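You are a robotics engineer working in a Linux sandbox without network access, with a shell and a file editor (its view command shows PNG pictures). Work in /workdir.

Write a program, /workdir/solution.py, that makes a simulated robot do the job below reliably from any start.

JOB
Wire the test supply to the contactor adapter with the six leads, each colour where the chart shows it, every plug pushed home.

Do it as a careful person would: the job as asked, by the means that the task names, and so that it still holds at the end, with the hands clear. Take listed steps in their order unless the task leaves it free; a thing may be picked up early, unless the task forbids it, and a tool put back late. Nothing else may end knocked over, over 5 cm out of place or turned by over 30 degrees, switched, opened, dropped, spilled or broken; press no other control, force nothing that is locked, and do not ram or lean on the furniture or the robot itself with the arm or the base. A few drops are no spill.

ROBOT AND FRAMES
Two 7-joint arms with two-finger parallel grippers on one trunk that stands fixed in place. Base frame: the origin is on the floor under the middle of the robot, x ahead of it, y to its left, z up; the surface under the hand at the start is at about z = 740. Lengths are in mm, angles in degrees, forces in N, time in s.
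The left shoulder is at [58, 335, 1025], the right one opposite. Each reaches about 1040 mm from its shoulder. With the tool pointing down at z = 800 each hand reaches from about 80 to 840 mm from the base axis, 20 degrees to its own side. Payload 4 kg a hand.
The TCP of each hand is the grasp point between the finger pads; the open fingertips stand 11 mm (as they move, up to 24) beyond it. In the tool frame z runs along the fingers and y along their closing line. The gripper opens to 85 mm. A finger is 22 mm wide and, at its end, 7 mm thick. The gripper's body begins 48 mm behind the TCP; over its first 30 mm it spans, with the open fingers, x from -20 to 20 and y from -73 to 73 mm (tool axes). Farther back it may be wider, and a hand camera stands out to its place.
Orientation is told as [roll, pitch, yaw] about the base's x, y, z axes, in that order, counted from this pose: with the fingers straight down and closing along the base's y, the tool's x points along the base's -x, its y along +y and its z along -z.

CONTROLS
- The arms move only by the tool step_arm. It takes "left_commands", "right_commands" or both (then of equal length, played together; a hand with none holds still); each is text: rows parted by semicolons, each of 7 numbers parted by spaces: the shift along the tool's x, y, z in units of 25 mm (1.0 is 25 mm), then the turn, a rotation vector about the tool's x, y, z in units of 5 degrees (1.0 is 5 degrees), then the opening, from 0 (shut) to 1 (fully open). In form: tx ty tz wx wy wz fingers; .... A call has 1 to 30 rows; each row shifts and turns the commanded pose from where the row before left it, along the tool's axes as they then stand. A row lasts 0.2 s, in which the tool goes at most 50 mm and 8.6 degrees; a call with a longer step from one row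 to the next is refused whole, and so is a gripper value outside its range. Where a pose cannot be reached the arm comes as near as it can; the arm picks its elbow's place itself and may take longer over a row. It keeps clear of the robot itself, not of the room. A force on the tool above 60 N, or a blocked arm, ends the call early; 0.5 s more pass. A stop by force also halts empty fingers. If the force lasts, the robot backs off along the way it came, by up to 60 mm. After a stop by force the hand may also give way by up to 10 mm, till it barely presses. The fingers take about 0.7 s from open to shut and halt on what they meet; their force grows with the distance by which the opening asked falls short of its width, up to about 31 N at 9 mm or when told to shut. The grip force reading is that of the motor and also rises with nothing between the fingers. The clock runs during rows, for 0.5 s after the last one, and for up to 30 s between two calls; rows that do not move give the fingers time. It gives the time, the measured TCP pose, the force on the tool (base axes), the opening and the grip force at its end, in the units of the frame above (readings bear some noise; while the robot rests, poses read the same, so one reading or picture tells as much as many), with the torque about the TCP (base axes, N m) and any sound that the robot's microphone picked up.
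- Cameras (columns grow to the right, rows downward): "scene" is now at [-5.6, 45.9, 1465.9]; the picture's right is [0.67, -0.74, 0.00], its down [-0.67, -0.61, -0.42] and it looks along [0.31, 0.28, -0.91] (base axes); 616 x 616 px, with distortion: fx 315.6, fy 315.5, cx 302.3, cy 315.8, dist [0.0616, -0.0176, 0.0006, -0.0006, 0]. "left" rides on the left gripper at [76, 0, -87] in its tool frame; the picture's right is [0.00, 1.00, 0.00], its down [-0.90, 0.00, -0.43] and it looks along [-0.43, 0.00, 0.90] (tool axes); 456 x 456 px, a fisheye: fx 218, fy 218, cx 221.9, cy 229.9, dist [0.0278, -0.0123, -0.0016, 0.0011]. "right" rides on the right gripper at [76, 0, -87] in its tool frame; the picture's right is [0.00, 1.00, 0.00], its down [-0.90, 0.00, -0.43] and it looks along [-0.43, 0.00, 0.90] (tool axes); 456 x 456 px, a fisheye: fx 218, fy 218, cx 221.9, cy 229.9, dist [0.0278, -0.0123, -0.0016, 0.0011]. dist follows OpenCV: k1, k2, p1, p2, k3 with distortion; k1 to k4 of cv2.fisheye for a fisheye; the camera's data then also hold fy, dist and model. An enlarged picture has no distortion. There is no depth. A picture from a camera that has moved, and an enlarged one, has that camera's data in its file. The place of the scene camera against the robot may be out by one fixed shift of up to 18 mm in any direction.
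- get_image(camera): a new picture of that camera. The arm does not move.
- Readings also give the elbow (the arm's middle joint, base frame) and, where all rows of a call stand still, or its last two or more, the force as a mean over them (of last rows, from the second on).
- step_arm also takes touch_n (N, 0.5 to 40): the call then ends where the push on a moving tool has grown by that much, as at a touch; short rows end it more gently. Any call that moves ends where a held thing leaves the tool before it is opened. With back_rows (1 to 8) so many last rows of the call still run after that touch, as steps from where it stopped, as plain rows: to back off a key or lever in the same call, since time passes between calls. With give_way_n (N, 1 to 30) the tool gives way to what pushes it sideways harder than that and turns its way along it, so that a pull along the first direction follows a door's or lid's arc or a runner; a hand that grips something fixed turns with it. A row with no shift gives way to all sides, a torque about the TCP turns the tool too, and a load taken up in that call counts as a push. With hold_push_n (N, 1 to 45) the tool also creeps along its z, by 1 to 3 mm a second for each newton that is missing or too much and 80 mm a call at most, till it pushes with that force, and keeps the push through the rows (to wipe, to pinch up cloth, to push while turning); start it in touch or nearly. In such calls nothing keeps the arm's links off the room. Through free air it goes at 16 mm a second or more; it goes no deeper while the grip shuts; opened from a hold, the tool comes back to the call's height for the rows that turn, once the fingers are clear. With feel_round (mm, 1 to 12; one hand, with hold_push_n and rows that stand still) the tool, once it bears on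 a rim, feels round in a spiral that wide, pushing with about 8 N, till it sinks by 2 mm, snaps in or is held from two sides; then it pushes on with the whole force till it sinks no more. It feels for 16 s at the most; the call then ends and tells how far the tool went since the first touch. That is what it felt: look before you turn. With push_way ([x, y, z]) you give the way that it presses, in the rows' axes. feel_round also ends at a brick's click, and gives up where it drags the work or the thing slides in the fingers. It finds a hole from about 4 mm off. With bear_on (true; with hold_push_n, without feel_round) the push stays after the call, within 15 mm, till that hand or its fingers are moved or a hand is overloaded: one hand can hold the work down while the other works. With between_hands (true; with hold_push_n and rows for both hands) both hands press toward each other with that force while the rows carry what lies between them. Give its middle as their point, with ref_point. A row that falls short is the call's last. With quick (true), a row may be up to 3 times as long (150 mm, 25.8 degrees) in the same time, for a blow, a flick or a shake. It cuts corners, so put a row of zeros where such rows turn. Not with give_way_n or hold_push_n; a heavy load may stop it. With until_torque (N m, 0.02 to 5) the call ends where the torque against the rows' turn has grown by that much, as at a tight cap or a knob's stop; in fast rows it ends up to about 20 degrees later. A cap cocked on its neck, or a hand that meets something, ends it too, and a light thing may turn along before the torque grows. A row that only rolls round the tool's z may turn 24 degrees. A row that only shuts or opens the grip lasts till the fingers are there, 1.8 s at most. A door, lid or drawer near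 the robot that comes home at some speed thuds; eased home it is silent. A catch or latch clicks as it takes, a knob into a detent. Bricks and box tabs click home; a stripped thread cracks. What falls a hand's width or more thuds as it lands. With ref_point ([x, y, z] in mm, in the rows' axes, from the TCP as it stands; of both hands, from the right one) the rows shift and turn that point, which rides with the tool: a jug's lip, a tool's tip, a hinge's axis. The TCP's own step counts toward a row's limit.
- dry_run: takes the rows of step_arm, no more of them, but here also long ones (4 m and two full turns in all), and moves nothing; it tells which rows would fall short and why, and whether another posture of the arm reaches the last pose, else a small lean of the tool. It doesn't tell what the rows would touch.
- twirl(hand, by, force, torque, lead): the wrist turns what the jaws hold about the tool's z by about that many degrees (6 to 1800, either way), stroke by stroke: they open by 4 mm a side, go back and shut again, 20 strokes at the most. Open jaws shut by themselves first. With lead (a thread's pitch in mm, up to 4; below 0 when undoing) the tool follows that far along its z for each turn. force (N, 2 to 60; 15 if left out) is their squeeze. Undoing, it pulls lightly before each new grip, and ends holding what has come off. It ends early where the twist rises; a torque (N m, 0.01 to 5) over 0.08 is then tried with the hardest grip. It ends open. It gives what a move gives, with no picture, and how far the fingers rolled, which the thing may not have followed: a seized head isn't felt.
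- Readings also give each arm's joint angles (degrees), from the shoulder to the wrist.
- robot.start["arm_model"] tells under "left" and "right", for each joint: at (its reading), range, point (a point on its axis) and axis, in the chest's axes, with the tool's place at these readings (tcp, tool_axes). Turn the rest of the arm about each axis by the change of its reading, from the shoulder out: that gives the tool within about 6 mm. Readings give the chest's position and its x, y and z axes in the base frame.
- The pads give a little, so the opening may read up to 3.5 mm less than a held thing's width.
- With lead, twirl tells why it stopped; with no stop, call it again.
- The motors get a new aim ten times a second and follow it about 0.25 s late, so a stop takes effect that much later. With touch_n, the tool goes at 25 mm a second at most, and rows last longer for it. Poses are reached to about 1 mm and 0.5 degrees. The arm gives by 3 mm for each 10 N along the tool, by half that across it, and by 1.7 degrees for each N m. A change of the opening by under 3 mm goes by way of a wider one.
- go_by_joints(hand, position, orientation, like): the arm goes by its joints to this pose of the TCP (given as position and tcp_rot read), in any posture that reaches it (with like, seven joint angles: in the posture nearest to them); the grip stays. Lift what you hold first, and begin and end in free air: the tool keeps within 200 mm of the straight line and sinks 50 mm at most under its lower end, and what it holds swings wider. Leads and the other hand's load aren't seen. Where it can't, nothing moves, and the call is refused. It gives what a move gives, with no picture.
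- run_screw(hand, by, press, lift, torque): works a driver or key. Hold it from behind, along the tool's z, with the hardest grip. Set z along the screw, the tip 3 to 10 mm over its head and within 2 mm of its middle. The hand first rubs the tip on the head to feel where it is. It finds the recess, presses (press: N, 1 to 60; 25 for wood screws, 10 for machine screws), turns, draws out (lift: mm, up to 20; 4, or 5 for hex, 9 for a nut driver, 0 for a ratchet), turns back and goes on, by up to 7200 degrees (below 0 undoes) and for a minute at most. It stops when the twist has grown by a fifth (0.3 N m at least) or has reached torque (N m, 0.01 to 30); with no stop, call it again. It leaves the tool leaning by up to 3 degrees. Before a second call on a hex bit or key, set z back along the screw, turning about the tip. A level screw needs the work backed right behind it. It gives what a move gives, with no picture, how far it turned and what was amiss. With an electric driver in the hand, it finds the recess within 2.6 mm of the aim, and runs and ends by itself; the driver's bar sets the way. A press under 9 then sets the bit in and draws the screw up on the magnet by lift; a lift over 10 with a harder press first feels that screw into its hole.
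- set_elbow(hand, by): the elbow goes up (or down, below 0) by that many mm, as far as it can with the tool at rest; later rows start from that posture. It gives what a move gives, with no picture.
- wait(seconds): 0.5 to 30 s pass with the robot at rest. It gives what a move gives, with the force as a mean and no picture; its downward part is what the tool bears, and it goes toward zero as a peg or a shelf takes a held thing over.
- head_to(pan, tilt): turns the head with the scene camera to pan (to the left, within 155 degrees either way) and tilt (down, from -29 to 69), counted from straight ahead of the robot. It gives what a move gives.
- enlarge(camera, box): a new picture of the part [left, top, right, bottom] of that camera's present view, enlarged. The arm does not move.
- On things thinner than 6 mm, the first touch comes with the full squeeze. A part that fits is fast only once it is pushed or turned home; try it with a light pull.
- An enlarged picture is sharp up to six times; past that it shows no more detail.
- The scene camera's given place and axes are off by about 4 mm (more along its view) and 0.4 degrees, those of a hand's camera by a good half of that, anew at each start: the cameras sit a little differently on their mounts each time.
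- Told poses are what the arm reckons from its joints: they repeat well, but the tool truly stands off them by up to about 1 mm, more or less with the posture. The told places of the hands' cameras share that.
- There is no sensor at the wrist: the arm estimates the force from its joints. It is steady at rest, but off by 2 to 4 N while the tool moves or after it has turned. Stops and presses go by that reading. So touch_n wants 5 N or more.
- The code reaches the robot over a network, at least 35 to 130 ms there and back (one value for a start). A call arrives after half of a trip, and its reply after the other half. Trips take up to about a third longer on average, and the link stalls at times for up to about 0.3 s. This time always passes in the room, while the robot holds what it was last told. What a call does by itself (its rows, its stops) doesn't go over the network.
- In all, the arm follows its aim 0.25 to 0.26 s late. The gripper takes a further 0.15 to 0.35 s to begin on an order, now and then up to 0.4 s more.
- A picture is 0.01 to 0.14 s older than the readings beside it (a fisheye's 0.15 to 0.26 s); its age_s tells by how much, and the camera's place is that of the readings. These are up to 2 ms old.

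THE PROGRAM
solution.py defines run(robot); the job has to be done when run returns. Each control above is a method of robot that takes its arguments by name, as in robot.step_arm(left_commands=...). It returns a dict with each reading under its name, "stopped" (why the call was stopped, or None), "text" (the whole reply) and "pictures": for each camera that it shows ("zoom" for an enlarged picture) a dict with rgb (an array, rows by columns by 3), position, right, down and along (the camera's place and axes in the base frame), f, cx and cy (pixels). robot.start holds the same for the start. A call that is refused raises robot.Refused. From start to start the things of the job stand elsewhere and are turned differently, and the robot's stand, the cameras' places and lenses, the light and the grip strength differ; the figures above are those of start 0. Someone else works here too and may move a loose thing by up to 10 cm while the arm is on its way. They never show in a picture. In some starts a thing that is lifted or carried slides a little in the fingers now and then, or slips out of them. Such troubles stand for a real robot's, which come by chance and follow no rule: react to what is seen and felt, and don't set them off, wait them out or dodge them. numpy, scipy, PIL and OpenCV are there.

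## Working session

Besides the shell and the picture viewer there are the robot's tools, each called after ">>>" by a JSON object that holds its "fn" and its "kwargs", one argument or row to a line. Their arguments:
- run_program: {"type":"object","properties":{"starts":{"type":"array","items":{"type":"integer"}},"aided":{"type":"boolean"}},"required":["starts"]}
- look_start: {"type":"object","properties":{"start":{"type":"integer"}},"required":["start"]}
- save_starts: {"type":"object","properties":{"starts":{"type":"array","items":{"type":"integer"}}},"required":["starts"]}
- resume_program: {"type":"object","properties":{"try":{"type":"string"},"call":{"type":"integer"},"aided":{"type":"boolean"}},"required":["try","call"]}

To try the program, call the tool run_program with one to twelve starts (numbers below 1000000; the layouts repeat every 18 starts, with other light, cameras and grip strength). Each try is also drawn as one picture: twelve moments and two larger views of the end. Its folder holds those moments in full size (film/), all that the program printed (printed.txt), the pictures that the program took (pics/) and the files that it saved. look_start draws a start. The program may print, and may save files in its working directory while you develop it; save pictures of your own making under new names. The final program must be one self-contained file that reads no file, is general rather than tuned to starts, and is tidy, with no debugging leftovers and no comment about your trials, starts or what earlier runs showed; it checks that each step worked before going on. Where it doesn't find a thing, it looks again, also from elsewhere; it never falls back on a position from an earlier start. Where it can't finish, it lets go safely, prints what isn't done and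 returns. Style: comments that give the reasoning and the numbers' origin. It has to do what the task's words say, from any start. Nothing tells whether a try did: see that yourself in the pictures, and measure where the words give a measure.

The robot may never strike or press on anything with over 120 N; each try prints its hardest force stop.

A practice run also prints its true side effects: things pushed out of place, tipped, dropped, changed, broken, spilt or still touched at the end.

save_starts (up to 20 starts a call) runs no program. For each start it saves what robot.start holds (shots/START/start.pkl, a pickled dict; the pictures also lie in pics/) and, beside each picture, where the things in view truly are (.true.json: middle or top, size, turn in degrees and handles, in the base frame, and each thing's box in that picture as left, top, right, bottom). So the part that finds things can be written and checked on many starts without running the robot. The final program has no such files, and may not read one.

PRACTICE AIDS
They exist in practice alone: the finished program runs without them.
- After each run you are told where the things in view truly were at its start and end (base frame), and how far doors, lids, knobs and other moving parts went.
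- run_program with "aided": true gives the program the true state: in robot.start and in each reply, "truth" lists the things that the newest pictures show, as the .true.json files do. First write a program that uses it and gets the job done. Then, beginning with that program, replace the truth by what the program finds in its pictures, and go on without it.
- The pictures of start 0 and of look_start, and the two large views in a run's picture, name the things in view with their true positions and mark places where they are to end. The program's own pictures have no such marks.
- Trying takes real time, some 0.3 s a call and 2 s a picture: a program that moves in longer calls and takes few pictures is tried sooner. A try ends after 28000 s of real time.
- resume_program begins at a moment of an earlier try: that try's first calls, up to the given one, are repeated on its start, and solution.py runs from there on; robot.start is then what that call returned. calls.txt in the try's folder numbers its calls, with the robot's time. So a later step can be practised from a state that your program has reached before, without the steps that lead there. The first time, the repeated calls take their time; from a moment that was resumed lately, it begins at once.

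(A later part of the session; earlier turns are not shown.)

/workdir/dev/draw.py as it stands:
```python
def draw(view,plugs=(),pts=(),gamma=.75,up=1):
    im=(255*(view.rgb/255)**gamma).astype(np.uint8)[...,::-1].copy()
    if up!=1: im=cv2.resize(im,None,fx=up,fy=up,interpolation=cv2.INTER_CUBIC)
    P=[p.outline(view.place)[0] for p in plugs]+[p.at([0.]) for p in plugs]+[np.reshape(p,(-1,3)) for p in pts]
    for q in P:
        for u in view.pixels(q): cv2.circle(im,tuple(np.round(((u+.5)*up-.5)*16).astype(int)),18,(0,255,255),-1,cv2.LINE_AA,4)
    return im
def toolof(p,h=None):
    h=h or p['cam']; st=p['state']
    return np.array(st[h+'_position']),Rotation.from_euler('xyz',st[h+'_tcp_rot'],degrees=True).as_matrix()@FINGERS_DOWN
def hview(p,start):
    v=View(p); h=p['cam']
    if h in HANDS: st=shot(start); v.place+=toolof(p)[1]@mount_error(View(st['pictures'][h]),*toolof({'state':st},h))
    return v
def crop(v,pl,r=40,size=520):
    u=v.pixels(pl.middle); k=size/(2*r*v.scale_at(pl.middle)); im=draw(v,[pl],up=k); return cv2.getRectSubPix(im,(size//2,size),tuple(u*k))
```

View /workdir/tmp/a.png

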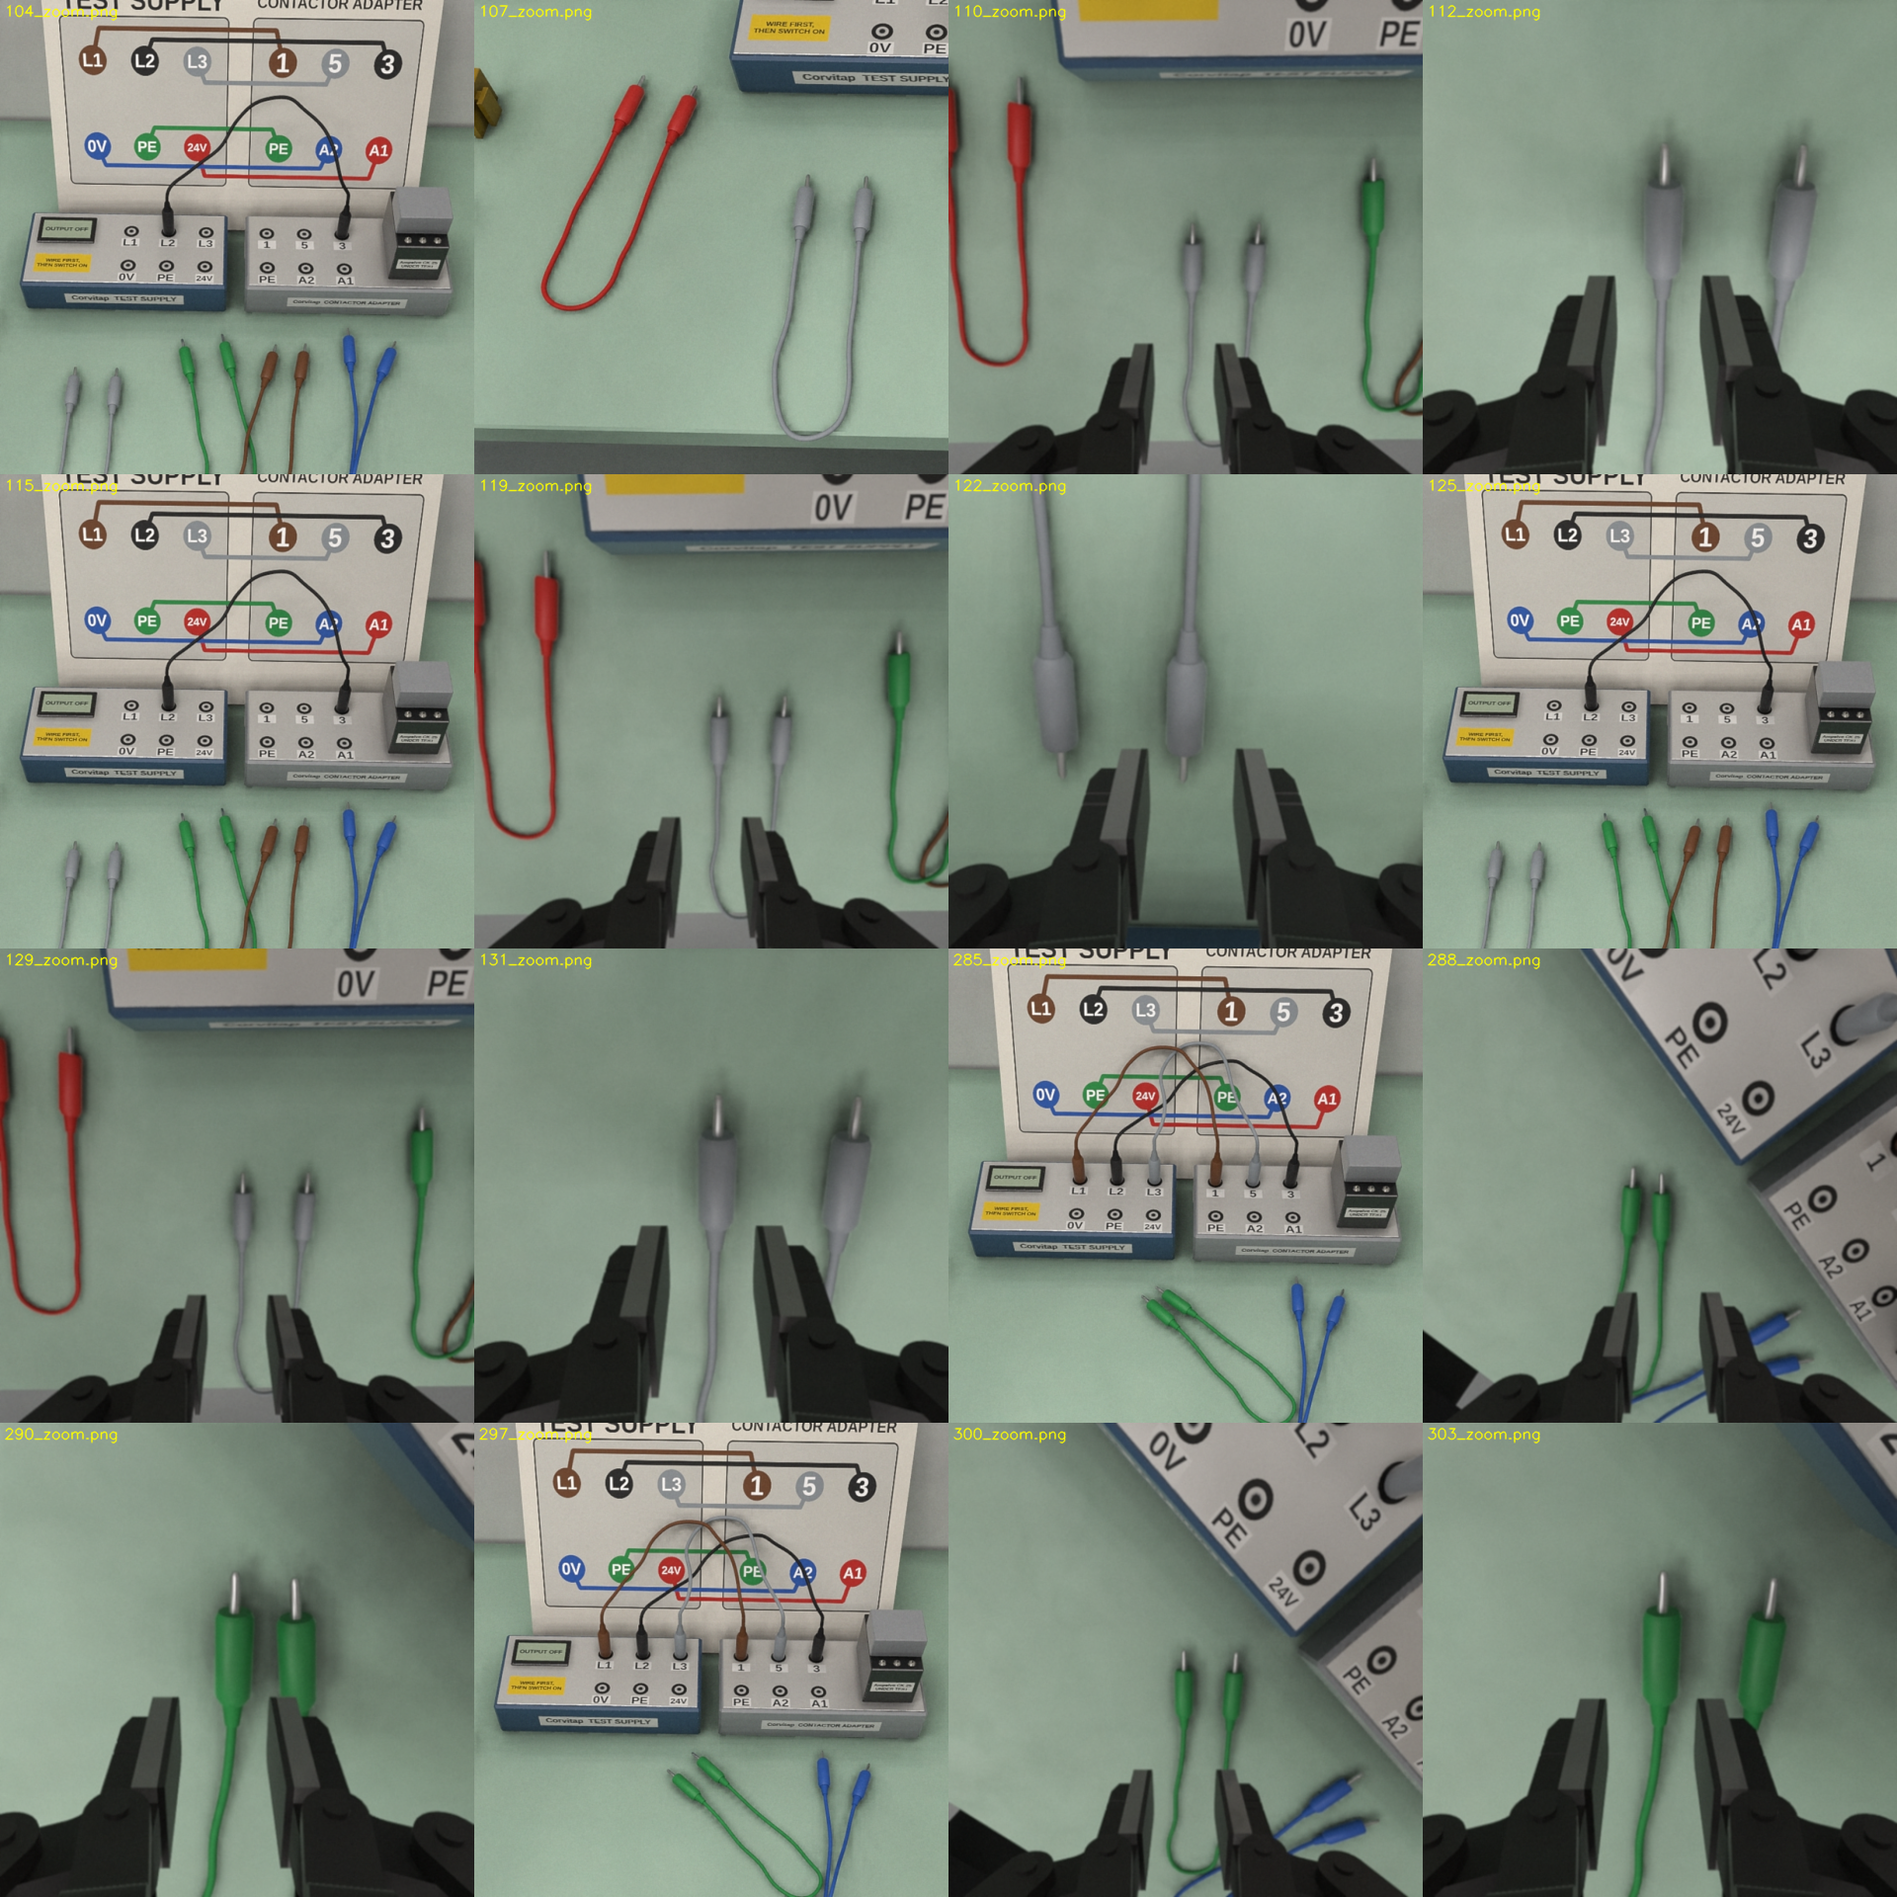

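```bash
cd /workdir && wc -l src/*.py && cat dev/env.py && grep -n "^def \|^class \|    def " src/*.py | cut -c1-130
```

```text
    64 src/p0_head.py
   227 src/p1_arm.py
   316 src/p2_body.py
   163 src/p3_view.py
   175 src/p4_box.py
   267 src/p5_plug.py
   112 src/p6_plan.py
   725 src/p7_job.py
    10 src/p8_run.py
  2059 total
import pickle,time,glob,json,sys
for f in sorted(glob.glob('src/p*.py')): exec(compile(open(f).read(),f,'exec'))
sys.path.insert(0,'dev')
from mont import mont,log
np.set_printoptions(precision=1,suppress=True,linewidth=220)
def shot(s): return pickle.load(open(f'shots/{s}/start.pkl','rb'))
exec(open('dev/draw.py').read())
src/p0_head.py:26:class Trouble(Exception):
src/p0_head.py:30:class NoWay(Trouble):
src/p0_head.py:34:class EmptyHand(Trouble):
src/p0_head.py:38:def unit(v):
src/p0_head.py:43:def level(heading):
src/p0_head.py:49:def heading_of(v):
src/p0_head.py:53:def wrapped(angle):
src/p0_head.py:57:def turn(axis, radians):
src/p1_arm.py:14:def pose(place, heading, tilt):
src/p1_arm.py:18:def shifted(hand_pose, by):
src/p1_arm.py:22:def tool_axes(hand_pose):
src/p1_arm.py:27:def tcp_of(hand_pose):
src/p1_arm.py:31:def _hand_balls():
src/p1_arm.py:51:def hand_balls(tcp, axes):
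src/p1_arm.py:57:def gap_between(a, b):
src/p1_arm.py:63:def rod(a, b, radius, count):
src/p1_arm.py:69:class Arm:
src/p1_arm.py:72:    def __init__(self, model, chest):
src/p1_arm.py:87:    def forward(self, q):
src/p1_arm.py:99:    def jacobian(self, tcp, _, points, axes):
src/p1_arm.py:103:    def follow(self, q, hand_pose, rounds=3):
src/p1_arm.py:120:    def postures(self, hand_pose):
src/p1_arm.py:148:    def easy_postures(self, hand_pose, roll=0):
src/p1_arm.py:154:    def roll(q):
src/p1_arm.py:158:    def elbow_swings(self, q, hand_pose):
src/p1_arm.py:169:    def easiest(self, hand_pose, roll=0):
src/p1_arm.py:178:    def balls(self, q):
src/p1_arm.py:185:    def strain(self, q):
src/p1_arm.py:193:        def near(value, wanted):
src/p1_arm.py:210:    def stray(self, start, end):
src/p1_arm.py:215:    def track(self, q, path):
src/p2_body.py:8:def change_between(a, b):
src/p2_body.py:14:def path_through(poses):
src/p2_body.py:25:def crowding(gaps):
src/p2_body.py:31:class Body:
src/p2_body.py:34:    def __init__(self, robot):
src/p2_body.py:55:    def tool(self, hand):
src/p2_body.py:59:    def pose(self, hand):
src/p2_body.py:64:    def joints(self, hand):
src/p2_body.py:67:    def width(self, hand):
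src/p2_body.py:70:    def has_plug(self, hand):
src/p2_body.py:73:    def listen(self, reply):
src/p2_body.py:78:    def note(self, reading):
src/p2_body.py:81:    def count_from_here(self, hand):
src/p2_body.py:84:    def check_holds(self):
src/p2_body.py:93:    def play(self, rows, **options):
src/p2_body.py:105:    def set_fingers(self, hand, opening):
src/p2_body.py:111:    def grip(self, hand, how):
src/p2_body.py:120:    def let_go(self, hand, opening=AJAR):
src/p2_body.py:124:    def glide(self, goals, seconds=0.2, ease=0.0, rest=0, resumed=False, **options):
src/p2_body.py:167:    def nudge(self, hand, by, seconds=0.2, **options):
src/p2_body.py:170:    def cost_of(self, moves, **postures):
src/p2_body.py:187:    def cost_of_nearness(self, hand, balls, others):
src/p2_body.py:192:    def others(self, hand):
src/p2_body.py:196:    def ways_to(self, hand, goal, then=(), roll=0, stray=STRAY):
src/p2_body.py:232:    def by_joints(self, hand, goal, q):
src/p2_body.py:252:    def reach(self, hand, goal, then=(), roll=0, stray=STRAY):
src/p2_body.py:262:    def swing_elbow(self, hand, moves):
src/p2_body.py:277:    def prepare(self, *moves):
src/p2_body.py:287:    def lens(self, camera):
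src/p2_body.py:295:    def look_toward(self, pan):
src/p2_body.py:301:    def zoom(self, camera, point, reach):
src/p3_view.py:3:class View:
src/p3_view.py:6:    def __init__(self, picture, gains=1.0):
src/p3_view.py:14:    def pixels(self, points):
src/p3_view.py:32:    def shows(self, points, margin=2):
src/p3_view.py:36:    def sample(self, points, image=None):
src/p3_view.py:48:    def smooth(self):
src/p3_view.py:52:    def vivid(self):
src/p3_view.py:56:    def log_colours(self, blur=0.8):
src/p3_view.py:60:    def onto(self, point, height):
src/p3_view.py:64:    def scale_at(self, point):
src/p3_view.py:69:def level_grid(centre, reach, step):
src/p3_view.py:76:def peaks(score, apart, count):
src/p3_view.py:86:def moved(image, by):
src/p3_view.py:92:def edge_lines(view, points, tangents):
src/p3_view.py:99:def fit_outline(view, outline, spread, reaches, dark_left=False):
src/p3_view.py:128:        def misses(c):
src/p3_view.py:142:def mount_error(view, tcp, axes):
src/p4_box.py:10:class Panel:
src/p4_box.py:13:    def __init__(self, middle, heading):
src/p4_box.py:18:    def point(self, back, left, up=0.0):
src/p4_box.py:21:    def local(self, points):
src/p4_box.py:25:def block_gap(points, radii, low, high):
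src/p4_box.py:31:class Bench(Panel):
src/p4_box.py:35:    def __init__(self, panels):
src/p4_box.py:42:    def gap(self, balls, filled=()):
src/p4_box.py:56:    def plug_gap(self, balls, hand, index):
src/p4_box.py:63:def match_panels(response, grid, count, spare=0):
src/p4_box.py:79:def spot_panels(view):
src/p4_box.py:89:def ring_likeness(view, grid):
src/p4_box.py:95:    def inside(radius):
src/p4_box.py:105:def find_panels(view, near):
src/p4_box.py:129:def follow_panel(before, after, panel, side):
src/p4_box.py:132:    def top(view, place, margin):
src/p4_box.py:148:def fit_panel(view, panel, reach):
src/p4_box.py:165:    def changed(changes):
src/p4_box.py:168:    def rings(changes):
src/p5_plug.py:13:def _plug_outline():
src/p5_plug.py:36:class Plug:
src/p5_plug.py:39:    def __init__(self, middle, axis):
src/p5_plug.py:42:    def at(self, from_tip):
src/p5_plug.py:45:    def lean(self, heading):
src/p5_plug.py:49:    def covers(self, point):
src/p5_plug.py:52:    def seen_from(self, eye):
src/p5_plug.py:59:    def outline(self, eye):
src/p5_plug.py:70:def tints(log_colours, light):
src/p5_plug.py:76:def colour_gains(view, table):
src/p5_plug.py:86:def unlikeness(tint, colour):
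src/p5_plug.py:95:def off_table(tint, table):
src/p5_plug.py:101:def likeness(tint, colour, table=None):
src/p5_plug.py:107:def match_plug(view, colour, guesses, reach, shown=None, table=None, shade=0.0):
src/p5_plug.py:122:    def window(chart, uv):
src/p5_plug.py:141:def fit_plug(view, matches, ways, leans, shown=None):
src/p5_plug.py:149:        def changed(changes):
src/p5_plug.py:158:def find_hanging_plug(view, colour, expected, reach):
src/p5_plug.py:170:def find_held_plug(view, colour, expected):
src/p5_plug.py:181:def plug_rise(view, colour, socket):
src/p5_plug.py:192:def table_map(view, middle, reach):
src/p5_plug.py:203:def find_lying_plugs(view, colour, near, reach, height=TABLE_Z):
src/p5_plug.py:234:def read_chart(view, bench):
src/p6_plan.py:13:class Stance:
src/p6_plan.py:17:    def __init__(self, station, outward, low_heading, high_heading):
src/p6_plan.py:18:        def at(heading, back, up, tilt):
src/p6_plan.py:34:def choose_station(arms, bench, rolls):
src/p6_plan.py:60:class Approaches:
src/p6_plan.py:65:    def __init__(self, arms, bench):
src/p6_plan.py:84:    def best(self, socket, filled):
src/p6_plan.py:90:    def order(self, wiring):
src/p6_plan.py:92:        def cost(colours):
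src/p6_plan.py:99:def lying_grips(plug, bench, filled):
src/p7_job.py:7:def attempt(step, *arguments):
src/p7_job.py:17:class Job:
src/p7_job.py:18:    def __init__(self, robot):
src/p7_job.py:30:    def socket_of(self, hand, colour):
src/p7_job.py:35:    def survey(self):
src/p7_job.py:59:    def plan(self):
src/p7_job.py:65:    def choose_rests(self, work):
src/p7_job.py:73:    def follow_boxes(self):
src/p7_job.py:84:    def find_lead(self, colour):
src/p7_job.py:108:    def is_at(self, hand, goal):
src/p7_job.py:111:    def room_gap(self, hand, balls):
src/p7_job.py:118:    def rest(self, *hands):
src/p7_job.py:134:    def get_clear(self, hand):
src/p7_job.py:159:    def take_freest(self, hand, goals, **options):
src/p7_job.py:167:    def withdraw(self, hand, distance, ways=None, **options):
src/p7_job.py:176:    def travel(self, hand, goal, then, roll=0):
src/p7_job.py:188:    def carry(self, *moves):
src/p7_job.py:202:    def levelling(self):
src/p7_job.py:211:    def is_under(self, hand):
src/p7_job.py:216:    def over_socket(self, hand, colour, up, back=0.0, tilt=TILT):
src/p7_job.py:222:    def spread(self, hand, colour):
src/p7_job.py:234:        def cost(option):
src/p7_job.py:244:    def draw_free(self, hand):
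src/p7_job.py:259:    def lift_off(self, hand, spot):
src/p7_job.py:275:    def choose_plug(self, plugs, hands):
src/p7_job.py:290:    def pick_up(self, colour):
src/p7_job.py:316:    def grip_seated(self, hand, colour, higher=0.0):
src/p7_job.py:331:    def grip_in_socket(self, hand):
src/p7_job.py:337:    def pull_out(self, hand, colour):
src/p7_job.py:349:    def draw(self, hand, goal):
src/p7_job.py:359:    def raise_lead(self, hand):
src/p7_job.py:376:    def put_down(self):
src/p7_job.py:400:    def sight_hanging(self, hand, colour, expected, reach):
src/p7_job.py:409:    def sight_held(self, hand, colour, fresh=False):
src/p7_job.py:422:    def check_grip(self, hand, colour, leeway=1.0):
src/p7_job.py:430:    def close_in(self, hand, colour, tilt):
src/p7_job.py:449:    def catch(self, hand, colour):
src/p7_job.py:466:    def catch_free_plug(self, colour):
src/p7_job.py:479:    def take_anew(self, hand, colour):
src/p7_job.py:492:    def sight_panel(self, hand):
src/p7_job.py:505:    def line_up(self, hand, colour):
src/p7_job.py:528:    def press(self, hand, depth):
src/p7_job.py:538:    def find_hole(self, hand, colour):
src/p7_job.py:560:    def plug_in(self, hand, colour):
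src/p7_job.py:563:        def home():
src/p7_job.py:587:    def leave_plug(self, hand):
src/p7_job.py:591:    def carry_over(self, colour):
src/p7_job.py:596:    def connect(self, hand, colour):
src/p7_job.py:607:    def next_step(self, colour):
src/p7_job.py:629:    def step_back(self):
src/p7_job.py:637:    def is_wired(self, colour):
src/p7_job.py:640:    def wire(self, colour):
src/p7_job.py:655:    def measure_rises(self, camera, rises):
src/p7_job.py:667:    def inspect(self):
src/p7_job.py:676:        def doubtful(socket):
src/p7_job.py:690:    def push_home(self, hand, index):
src/p7_job.py:705:    def wire_all(self):
src/p7_job.py:710:        def to_do():
src/p8_run.py:1:def run(robot):
```

```bash
cd /workdir && cat src/p5_plug.py && sed -n 1,163p src/p3_view.py
```

```text
# --------------------------------------------------------------------------- plugs

# Each lead's colour as log(red / green), log(blue / green) and the log of its brightness
# against the light surfaces around it.
COLOURS = {"red": (0.88, -0.08, -0.65), "green": (-0.72, -0.49, -0.55), "blue": (-0.39, 0.49, -0.5),
           "brown": (0.28, -0.24, -0.7), "grey": (-0.02, 0.02, -0.2), "black": (-0.01, 0.0, -1.1)}
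TABLE_TINT = (-0.13, -0.10)
SHADE = np.array([-0.045, -0.03, -0.4])      # an upright plug's flank is darker, and lit by the green table
# Along a plug from its tip: the pin ends at 14, the 13 mm thick body at 48, the sleeve at 58.
PIN, BODY_MIDDLE, PLUG_LENGTH, BODY_RADIUS = 14.0, 31.0, 58.0, 6.5


def _plug_outline():
    """Rows of (distance from the tip, radius, angle round the axis, taper).  Angles 0 and 180 are
    the flanks; points at other angles lie on the rim of an end face."""
    rows = []
    for angle in (0, 180):
        rows += [(s, 1.8, angle, 0) for s in (3, 6, 9)]
        rows += [(s, BODY_RADIUS, angle, 0) for s in np.linspace(17, 44, 16)]
        rows += [(s, 5.0 + (48 - s) / 2, angle, -0.5) for s in (46, 47)]
        rows += [(s, 2.7 + (58 - s) * 0.11, angle, -0.11) for s in (50.5, 52.5, 54.5, 56.5)]
    rows += [(PIN, 5.2, -angle, 0) for angle in np.linspace(35, 145, 9)]
    rows += [(-0.3, 0.9, -angle, 0) for angle in (75, 90, 105)]
    rows += [(48, 5.0, angle, 0) for angle in (25, 31, 149, 155)]
    rows += [(PLUG_LENGTH, 2.7, angle, 0) for angle in (32, 148)]
    return np.array(rows, float)


PLUG_OUTLINE = _plug_outline()
ON_RIM = PLUG_OUTLINE[:, 2] % 180 != 0
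# (distance from the tip, distance from the axis) of spots that show the plug's colour, and that do not
PLUG_INSIDE = np.array([(17, 3.5), (23, 4), (33, 3), (44, 3.5), (51, 1.5), (56, 0.5)])
PLUG_OUTSIDE = np.array([(9, 4), (19, 8.5), (31, 8.5), (43, 8.5), (52, 5.5), (58, 4.5)])


class Plug:
    """The middle of a plug's body, and its axis from the pin toward the cable."""

    def __init__(self, middle, axis):
        self.middle, self.axis = np.array(middle, float), unit(axis)

    def at(self, from_tip):
        return self.middle + np.multiply.outer(np.subtract(from_tip, BODY_MIDDLE), self.axis)

    def lean(self, heading):
        """How far it leans from upright toward a heading."""
        return np.degrees(np.arcsin(self.axis @ level(heading)))

    def covers(self, point):
        return np.linalg.norm(self.at(np.arange(PIN, PLUG_LENGTH)) - point, axis=1).min() < 10

    def seen_from(self, eye):
        """The line of sight, the way across the plug in the picture, and the way through it that
        points toward the cable in the picture."""
        sight = unit(self.middle - eye)
        across = unit(np.cross(self.axis, sight))
        return sight, across, np.cross(self.axis, across) * np.copysign(1, sight @ self.axis)

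    def outline(self, eye):
        _, across, through = self.seen_from(eye)
        s, radius, angle, taper = (column[:, None] for column in PLUG_OUTLINE.T)
        centres = self.at(s[:, 0])
        through = through * np.sign(((centres - eye) @ self.axis) * ((self.middle - eye) @ self.axis))[:, None]
        cos, sin = np.cos(np.radians(angle)), np.sin(np.radians(angle))
        outward = cos * across + sin * through
        return centres + radius * outward, np.where(ON_RIM[:, None], cos * through - sin * across,
                                                    self.axis + taper * outward)


def tints(log_colours, light):
    """Colours in the terms of COLOURS."""
    red, green, blue = np.moveaxis(log_colours, -1, 0)
    return np.stack([red - green, blue - green, (red + green + blue) / 3 - light], -1)


def colour_gains(view, table):
    """The factors that take a camera's colour cast out, given points of which most show bare table."""
    seen = view.sample(table, view.log_colours())[view.shows(table)]
    if len(seen) < len(table) / 4:
        return np.ones(3)
    # Casts reach 0.13, and show 7 % weaker in these logarithms than they are.
    red, blue = 1.07 * np.clip(TABLE_TINT - np.median(tints(seen, 0), 0)[:2], -0.2, 0.2)
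    return np.exp(np.array([red, 0, blue]) - (red + blue) / 3)


def unlikeness(tint, colour):
    """How far tints are from a lead's colour; shade and gloss vary a tint by about 1 on this scale."""
    wanted = np.array(COLOURS[colour])
    hue, strength = unit(wanted[:2]), np.linalg.norm(wanted[:2])
    off = tint - wanted
    return np.sqrt((off[..., :2] @ hue / (0.08 + 0.3 * strength)) ** 2
                   + (off[..., :2] @ [-hue[1], hue[0]] / (0.08 + 0.1 * strength)) ** 2 + (off[..., 2] / 0.55) ** 2)


def off_table(tint, table):
    """How sure it is (0 to 1) that tints are neither the table's nor a shadow on it."""
    apart = np.maximum(np.linalg.norm((tint - table)[..., :2], axis=-1) / 0.06, (table[2] - tint[..., 2]) / 0.6)
    return 1 - 1 / (1 + apart ** 4)


def likeness(tint, colour, table=None):
    """How sure it is (0 to 1) that tints are a lead's."""
    alike = 1 / (1 + (unlikeness(tint, colour) / 1.8) ** 4)
    return np.float32(alike if table is None else alike * off_table(tint, table))


def match_plug(view, colour, guesses, reach, shown=None, table=None, shade=0.0):
    """Slide each guess over the picture by up to `reach` (one value, or sideways and up) to where its
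    outline and colour fit best; gives (score, plug), the best first."""
    shown = np.ones(len(ON_RIM), bool) if shown is None else shown
    scale = view.scale_at(np.mean([guess.middle for guess in guesses], 0))
    shrink = min(1.0, 1.6 / scale)                   # 1.6 pixels a mm are enough here
    image = cv2.resize(view.log_colours(0.5 * scale), None, fx=shrink, fy=shrink)
    tint = tints(image, np.percentile(image.mean(2), 75))
    alike = cv2.blur(likeness(tint - shade, colour, table), (3, 3))
    down, right = np.gradient(np.float32(tint * [2, 2, 1]), axis=(0, 1))
    edges = [np.tanh(np.linalg.norm(np.cos(a) * right + np.sin(a) * down, axis=2) / 0.06).astype(np.float32)
             for a in np.arange(8) * np.pi / 8]
    edges = [edges[k] - 0.5 * edges[k - 4] for k in range(8)]        # an edge the other way speaks against it
    half = (np.broadcast_to(reach, 2) * scale * shrink).astype(int)

    def window(chart, uv):
        return cv2.getRectSubPix(chart, (2 * half + 1).tolist(), tuple((uv + 0.5) * shrink - 0.5))

    found = []
    for guess in guesses:
        uv, across = edge_lines(view, *guess.outline(view.place))
        ways = np.round(np.arctan2(across[:, 1], across[:, 0]) / (np.pi / 8)).astype(int) % 8
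        flank = np.array([1, -1])[:, None, None] * guess.seen_from(view.place)[1]
        inside, outside = (view.pixels(guess.at(spots[:, 0]) + spots[:, 1:] * flank).reshape(-1, 2)
                           for spots in (PLUG_INSIDE, PLUG_OUTSIDE))
        score = (np.mean([window(edges[k], p) for k, p in zip(ways[shown], uv[shown])], 0).clip(0)
                 * np.mean([window(alike, p) for p in inside], 0)
                 * (1 - 0.6 * np.mean([window(alike, p) for p in outside], 0)))
        row, column = np.unravel_index(score.argmax(), score.shape)
        slide = view.axes[:, :2] @ ([column, row] - half) / (shrink * view.scale_at(guess.middle))
        found.append((score[row, column], Plug(guess.middle + slide, guess.axis)))
    return sorted(found, key=lambda f: -f[0])


def fit_plug(view, matches, ways, leans, shown=None):
    """Refine matches and give the best with its merit, 1 for a flawless one.

    `ways` and `leans` are the likely changes of a plug's middle and of its axis.
    """
    shown = np.ones(len(ON_RIM), bool) if shown is None else shown
    fits = []
    for score, plug in matches:
        def changed(changes):
            return Plug(plug.middle + changes[:len(ways)] @ ways, plug.axis + changes[len(ways):] @ leans)

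        changes, support = fit_outline(view, lambda c: [part[shown] for part in changed(c).outline(view.place)],
                                       np.ones(len(ways) + len(leans)), (1.5, 1.0, 0.6, 0.4))
        fits.append((changed(changes), support * np.sqrt(score)))
    return max(fits, key=lambda fit: fit[1])


def find_hanging_plug(view, colour, expected, reach):
    """A plug that hangs pin down within `reach` of a point."""
    sight, across, through = Plug(expected, UP).seen_from(view.place)
    far = np.linalg.norm(expected - view.place)
    steps = max(5, int(reach / 6))       # a kink that sets a plug far aside also makes it lean, by up to 40 degrees
    guesses = [Plug(expected + deeper * sight, UP + 0.06 * step * across)
               for deeper in np.arange(-reach, reach + 1, 0.05 * far) for step in range(-steps, steps + 1)]
    matches = match_plug(view, colour, guesses, reach, shade=SHADE)[:4]
    sight = unit(matches[0][1].middle - view.place)
    return fit_plug(view, matches, np.array([2 * across, 2 * UP, 8 * sight]), 0.05 * np.array([across, through]))


def find_held_plug(view, colour, expected):
    """The plug between a hand's pads, which keep its axis square to their closing line."""
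    sight, across, through = expected.seen_from(view.place)
    # The plug dents the pads, so its flanks do not show where they touch.
    shown = ON_RIM | (np.abs(PLUG_OUTLINE[:, 0] - 35) > 10)
    guesses = [Plug(expected.middle + deeper * sight, expected.axis) for deeper in np.arange(-21, 16, 3.0)]
    return fit_plug(view, match_plug(view, colour, guesses, (6, 14), shown, shade=SHADE),
                    np.array([2 * across, 2 * expected.axis, 4 * sight]),
                    np.array([0.005 * across, 0.1 * through]), shown)


def plug_rise(view, colour, socket):
    """How far a plug stands above its seat in a socket, or infinity if it is not there."""
    seated = Plug(socket + (BODY_MIDDLE - PIN) * UP, UP)
    sight, across, _ = seated.seen_from(view.place)
    matches = match_plug(view, colour, [seated], 9)
    plug, _ = fit_plug(view, matches, np.array([across, UP]), 0.02 * np.array([across]))
    _, aside, rise = np.linalg.solve(np.column_stack([sight, across, UP]), plug.middle - seated.middle)
    # A plug behind cables still scores about 0.2; a cable alone can, too, but seldom right over the socket.
    return rise if matches[0][0] > 0.17 and abs(aside) < 4 else np.inf


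def table_map(view, middle, reach):
    """A level grid about a point, its tints and the table's tint, which is the most common one."""
    grid = level_grid(middle, reach, 1.0)
    colours = view.sample(grid, view.log_colours(0.7 * view.scale_at(middle)))
    tint = tints(colours, np.percentile(colours.mean(2), 75))
    some = tint[::5, ::5][view.shows(grid[::5, ::5]) & (tint[::5, ::5, 2] > -0.5)]
    # The boxes' grey can fill as much of a picture as the table, but is less green.
    greenish = some[np.abs(some[:, :2] - TABLE_TINT).max(1) < 0.08]
    return grid, tint, np.median(greenish, 0) if len(greenish) else np.array([*TABLE_TINT, 0])


def find_lying_plugs(view, colour, near, reach, height=TABLE_Z):
    """The plugs of one lead that lie within `reach` of a point, the clearest first (two at most).

    Each carries `clutter`: the share of a finger's room to its right and left that something else takes up.
    """
    grid, tint, table = table_map(view, np.array([*near[:2], height + BODY_RADIUS]), reach)
    thick = cv2.blur(likeness(tint, colour, table) * view.shows(grid, 8), (9, 9))
    slim = thick - cv2.blur(thick, (41, 41))
    colours = view.log_colours()
    light = np.percentile(view.sample(grid[::5, ::5], colours).mean(2), 75)
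    found = []
    for spot in peaks(slim, 14, 8):
        if slim[spot] < 0.3 or any(merit > 0.6 and plug.covers(grid[spot]) for merit, plug in found):
            continue
        guesses = [Plug(grid[spot], level(heading)) for heading in np.arange(0, 360, 7.5)]
        matches = [(score, Plug(view.onto(plug.middle, grid[spot][2]), plug.axis))
                   for score, plug in match_plug(view, colour, guesses, 16, table=table)[:2]]
        if matches[0][0] < 0.2:
            continue
        plug, merit = fit_plug(view, matches, 2 * np.eye(3)[:2], 0.06 * np.cross([UP], matches[0][1].axis))
        merit = max(merit, matches[0][0] - 0.1)      # in a soft picture a grey plug has hardly a sharp edge
        strips = np.outer(np.arange(-21, 22), np.cross(UP, plug.axis))[:, None] + plug.at(np.arange(18, 45, 2))
        strips = tints(view.sample(strips, colours), light)
        own = np.median(strips[17:-17], (0, 1))
        if merit > 0.35 and min(COLOURS, key=lambda name: unlikeness(own, name)) == colour:
            plug.clutter = off_table(np.stack([strips[:12], strips[-12:]]), table).mean((1, 2))
            found.append((merit, plug))
    found = [plug for _, plug in sorted(found, key=lambda f: -f[0])]
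    return found[:1] + [plug for plug in found[1:] if not found[0].covers(plug.middle)][:1]


def read_chart(view, bench):
    """The colour of each socket's disc on the chart, {hand: six colours}, or None.

    The chart shows both boxes from above, so its two rows of six discs are the two rows of sockets.
    """
    flat = level_grid(np.zeros(3), 280, 1.0)[130:-130]
    grid = bench.chart_foot - flat[..., :1] * bench.axes[1] + (150 - flat[..., 1:2]) * bench.chart_up
    colours = view.sample(grid, view.log_colours())
    spokes = level(np.arange(0, 360, 15.0))[:, :2]
    # A disc is about 30 mm across; its lettering and its wire spoil the contrast on a few spokes.
    discs = np.max([np.sort([(moved(colours, (radius + 2.5) * spoke) - moved(colours, (radius - 2) * spoke)).mean(2)
                             for spoke in spokes], 0)[4] for radius in (13, 14.5, 16)], 0)
    spots = np.array(peaks(discs, 30, 12))
    if discs[tuple(spots.T)].min() < 0.08:
        return None
    rows = spots[spots[:, 0].argsort()].reshape(2, 6, 2)
    rows = np.take_along_axis(rows, rows[..., 1:].argsort(1), 1)
    if np.ptp(rows[..., 0], axis=1).max() > 50 or np.ptp(rows[0, :, 1] - rows[1, :, 1]) > 30:
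        return None
    wiring = {}
    for hand, box in zip(HANDS, (rows[:, :3], rows[:, 3:])):
        seen = []
        for spot in box.reshape(-1, 2):
            ink, paper = (np.median(colours[tuple(np.clip(np.round(spot + radius * spokes).astype(int), 0,
                                                          np.array(discs.shape) - 1).T)], 0) for radius in (11.5, 20))
            seen.append(tints(ink - paper, 0))
        cost = np.array([[unlikeness(tint, colour) for colour in COLOURS] for tint in seen])
        pairs = optimize.linear_sum_assignment(cost)       # each box takes each colour once
        if cost[pairs].max() > 3:
            return None
        wiring[hand] = [list(COLOURS)[i] for i in pairs[1]]
    return wiring


# --------------------------------------------------------------------------- pictures

class View:
    """A picture with its camera: maps between pixels and the base frame."""

    def __init__(self, picture, gains=1.0):
        self.rgb = np.float32(picture["rgb"] * gains)
        self.place = np.array(picture["position"], float)
        self.axes = np.column_stack([picture["right"], picture["down"], picture["along"]])
        self.focal = np.array([picture["f"], picture.get("fy", picture["f"])])
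        self.centre = np.array([picture["cx"], picture["cy"]])
        self.lens, self.dist = picture.get("model"), picture.get("dist")

    def pixels(self, points):
        c = (np.asarray(points, float) - self.place) @ self.axes
        x, y, z = c[..., 0], c[..., 1], c[..., 2]
        k = self.dist
        if self.lens == "fisheye":
            r = np.hypot(x, y) + 1e-9
            t = np.arctan2(r, z)
            scale = t * (1 + k[0] * t ** 2 + k[1] * t ** 4 + k[2] * t ** 6 + k[3] * t ** 8) / r
            x, y = x * scale, y * scale
        else:
            x, y = x / np.maximum(z, 1e-3), y / np.maximum(z, 1e-3)
            if k is not None:
                r2 = np.minimum(x * x + y * y, 4.0)      # the polynomial folds back beyond the corners
                scale = 1 + k[0] * r2 + k[1] * r2 ** 2 + k[4] * r2 ** 3
                x, y = (x * scale + 2 * k[2] * x * y + k[3] * (r2 + 2 * x * x),
                        y * scale + k[2] * (r2 + 2 * y * y) + 2 * k[3] * x * y)
        return np.stack([x, y], -1) * self.focal + self.centre

    def shows(self, points, margin=2):
        uv = self.pixels(points)
        return ((uv > margin) & (uv < np.array(self.rgb.shape[1::-1]) - 1 - margin)).all(-1)

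    def sample(self, points, image=None):
        """The colour (or that of another image of the same size) at points of the base frame."""
        image = self.rgb if image is None else image
        uv = self.pixels(points).astype(np.float32)
        flat = uv.reshape(-1, 2)
        padded = np.zeros((-(-len(flat) // 1024) * 1024, 2), np.float32)     # remap wants a modest 2-D map
        padded[:len(flat)] = flat
        found = cv2.remap(image, padded.reshape(-1, 1024, 2), None, cv2.INTER_LINEAR,
                          borderMode=cv2.BORDER_REPLICATE)
        return found.reshape(len(padded), -1)[:len(flat)].reshape(*uv.shape[:-1], *image.shape[2:])

    def smooth(self):
        return cv2.GaussianBlur(self.rgb, (0, 0), 0.8)

    def vivid(self):
        """The picture with its hues made stronger: a grey plug differs from the table in little else."""
        return self.smooth + 3 * cv2.GaussianBlur(self.smooth - self.smooth.mean(2, keepdims=True), (0, 0), 0.6)

    def log_colours(self, blur=0.8):
        """Logarithms of the colours: their differences do not depend on light or colour cast."""
        return np.log(cv2.GaussianBlur(self.rgb, (0, 0), blur) + 12)

    def onto(self, point, height):
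        """Where the line of sight through a point comes to this height."""
        return self.place + (point - self.place) * (height - self.place[2]) / (point[2] - self.place[2])

    def scale_at(self, point):
        """Pixels per mm."""
        return self.focal[0] / ((point - self.place) @ self.axes[:, 2])


def level_grid(centre, reach, step):
    """Points of a level square about a centre, as an array of rows and columns."""
    offsets = np.arange(-reach, reach + step / 2, step)
    x, y = np.meshgrid(offsets, offsets)
    return np.stack([x, y, np.zeros_like(x)], -1) + centre


def peaks(score, apart, count):
    """(row, column) of the highest spots of a map that lie some cells apart."""
    score, found = score.astype(float), []
    for _ in range(count):
        r, c = np.unravel_index(score.argmax(), score.shape)
        found.append((r, c))
        score[max(0, r - apart):r + apart + 1, max(0, c - apart):c + apart + 1] = -np.inf
    return found


def moved(image, by):
    """The image sampled at each pixel plus an offset (columns, rows)."""
    return cv2.warpAffine(image, np.float32([[1, 0, -by[0]], [0, 1, -by[1]]]), image.shape[1::-1],
                          borderMode=cv2.BORDER_REPLICATE)


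def edge_lines(view, points, tangents):
    """Where points of an outline lie in a picture, and the unit vectors across the outline there."""
    uv = view.pixels(points)
    along = unit(view.pixels(points + 0.1 * tangents) - uv)
    return uv, along[:, ::-1] * [1, -1]


def fit_outline(view, outline, spread, reaches, dark_left=False):
    """Pull a model's outline onto the edges of a picture.

    outline(changes) gives points and tangents; `spread` is how large each change is likely to
    be, and `reaches` how far (mm) edges are sought in each round; with dark_left only those count
    that are darker left of the tangent.  Gives the changes and the share of the outline on edges.
    """
    image = view.smooth if dark_left else view.vivid
    spread = np.array(spread, float)
    changes = np.zeros(len(spread))
    scale = view.scale_at(outline(changes)[0].mean(0))
    for reach in reaches:
        uv, across = edge_lines(view, *outline(changes))
        span = max(2.0, reach * scale)
        steps = np.arange(-np.ceil(span) - 2, np.ceil(span) + 2.1, 0.5)
        spots = uv[:, None] + steps[:, None] * across[:, None]
        profile = np.mean([cv2.remap(image, np.float32(spots + k * across[:, None, ::-1] * [1, -1]), None,
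                                     cv2.INTER_LINEAR, borderMode=cv2.BORDER_REPLICATE) for k in (-1, 0, 1)], 0)
        slope = profile[:, 4:] - profile[:, :-4]
        slope = np.linalg.norm(np.minimum(slope, 0) if dark_left else slope, axis=2)
        slope /= profile.mean((1, 2))[:, None] + 20
        before, here, after, steps = slope[:, :-2], slope[:, 1:-1], slope[:, 2:], steps[3:-3]
        merit = np.tanh(here / 0.25) * np.exp(-(steps / span) ** 2) * (here > before) * (here >= after)
        pick = np.arange(len(uv)), merit.argmax(1)
        before, here, after = before[pick], here[pick], after[pick]
        offset = steps[pick[1]] + 0.25 * np.clip((after - before) / (2 * here - before - after + 1e-9), -1, 1)
        edges = uv + offset[:, None] * across
        clear = np.tanh(here / 0.15) ** 2 * (merit[pick] > 0) * view.shows(outline(changes)[0])

        def misses(c):
            return np.sum((view.pixels(outline(c)[0]) - edges) * across, 1)

        slopes = np.column_stack([misses(changes + 0.01 * c) + offset for c in np.diag(spread)]) * 100
        step = np.zeros(len(spread))
        for tolerance in (span, span / 2, span / 3, span / 3):
            # Edges are good to about half a pixel; far-off ones belong to something else.
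            weight = clear / (1 + ((slopes @ step - offset) / tolerance) ** 2) ** 2 / 0.5 ** 2
            step = np.linalg.solve(slopes.T * weight @ slopes + np.eye(len(spread)),
                                   slopes.T * weight @ offset - changes / spread)
        changes += step * spread
    return changes, np.mean(clear * (np.abs(misses(changes)) < max(1.0, 0.25 * scale)))


def mount_error(view, tcp, axes):
    """How far (tool frame) a hand's camera truly sits from its told place, judged by where it
    sees its own fully open pads; zeros if they do not show clearly."""
    points, tangents = [], []
    for side in (1, -1):
        # A pad's outline against the room: its far edge, its end and its rounded near corner.
        corners = np.array([(-11, 42.7, -26), (-11, 42.7, 11), (9, 42.7, 11), (9, 49.2, 11)])
        for a, b in zip(corners * [1, side, 1], corners[1:] * [1, side, 1]):
            points += list(np.linspace(a, b, 14)[3:-3])
            tangents += [side * unit(a - b)] * 8
    points, tangents = tcp + np.array(points) @ axes.T, np.array(tangents) @ axes.T
    inward = unit(np.cross(tangents, points - view.place))
    errors = np.array(list(itertools.product(np.arange(-9, 9.1, 1.5), repeat=3)))
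    spots = points - (errors @ axes.T)[:, None]
    light = view.log_colours().mean(2)
    contrast = np.tanh(view.sample(spots - inward, light) - view.sample(spots + inward, light))
    rough = errors[contrast.mean(1).argmax()]
    change, support = fit_outline(view, lambda c: (points - axes @ (rough + c), tangents), (2, 2, 2),
                                  (1.5, 1.0, 1.0), dark_left=True)
    return (rough + change) * (support > 0.6)
```

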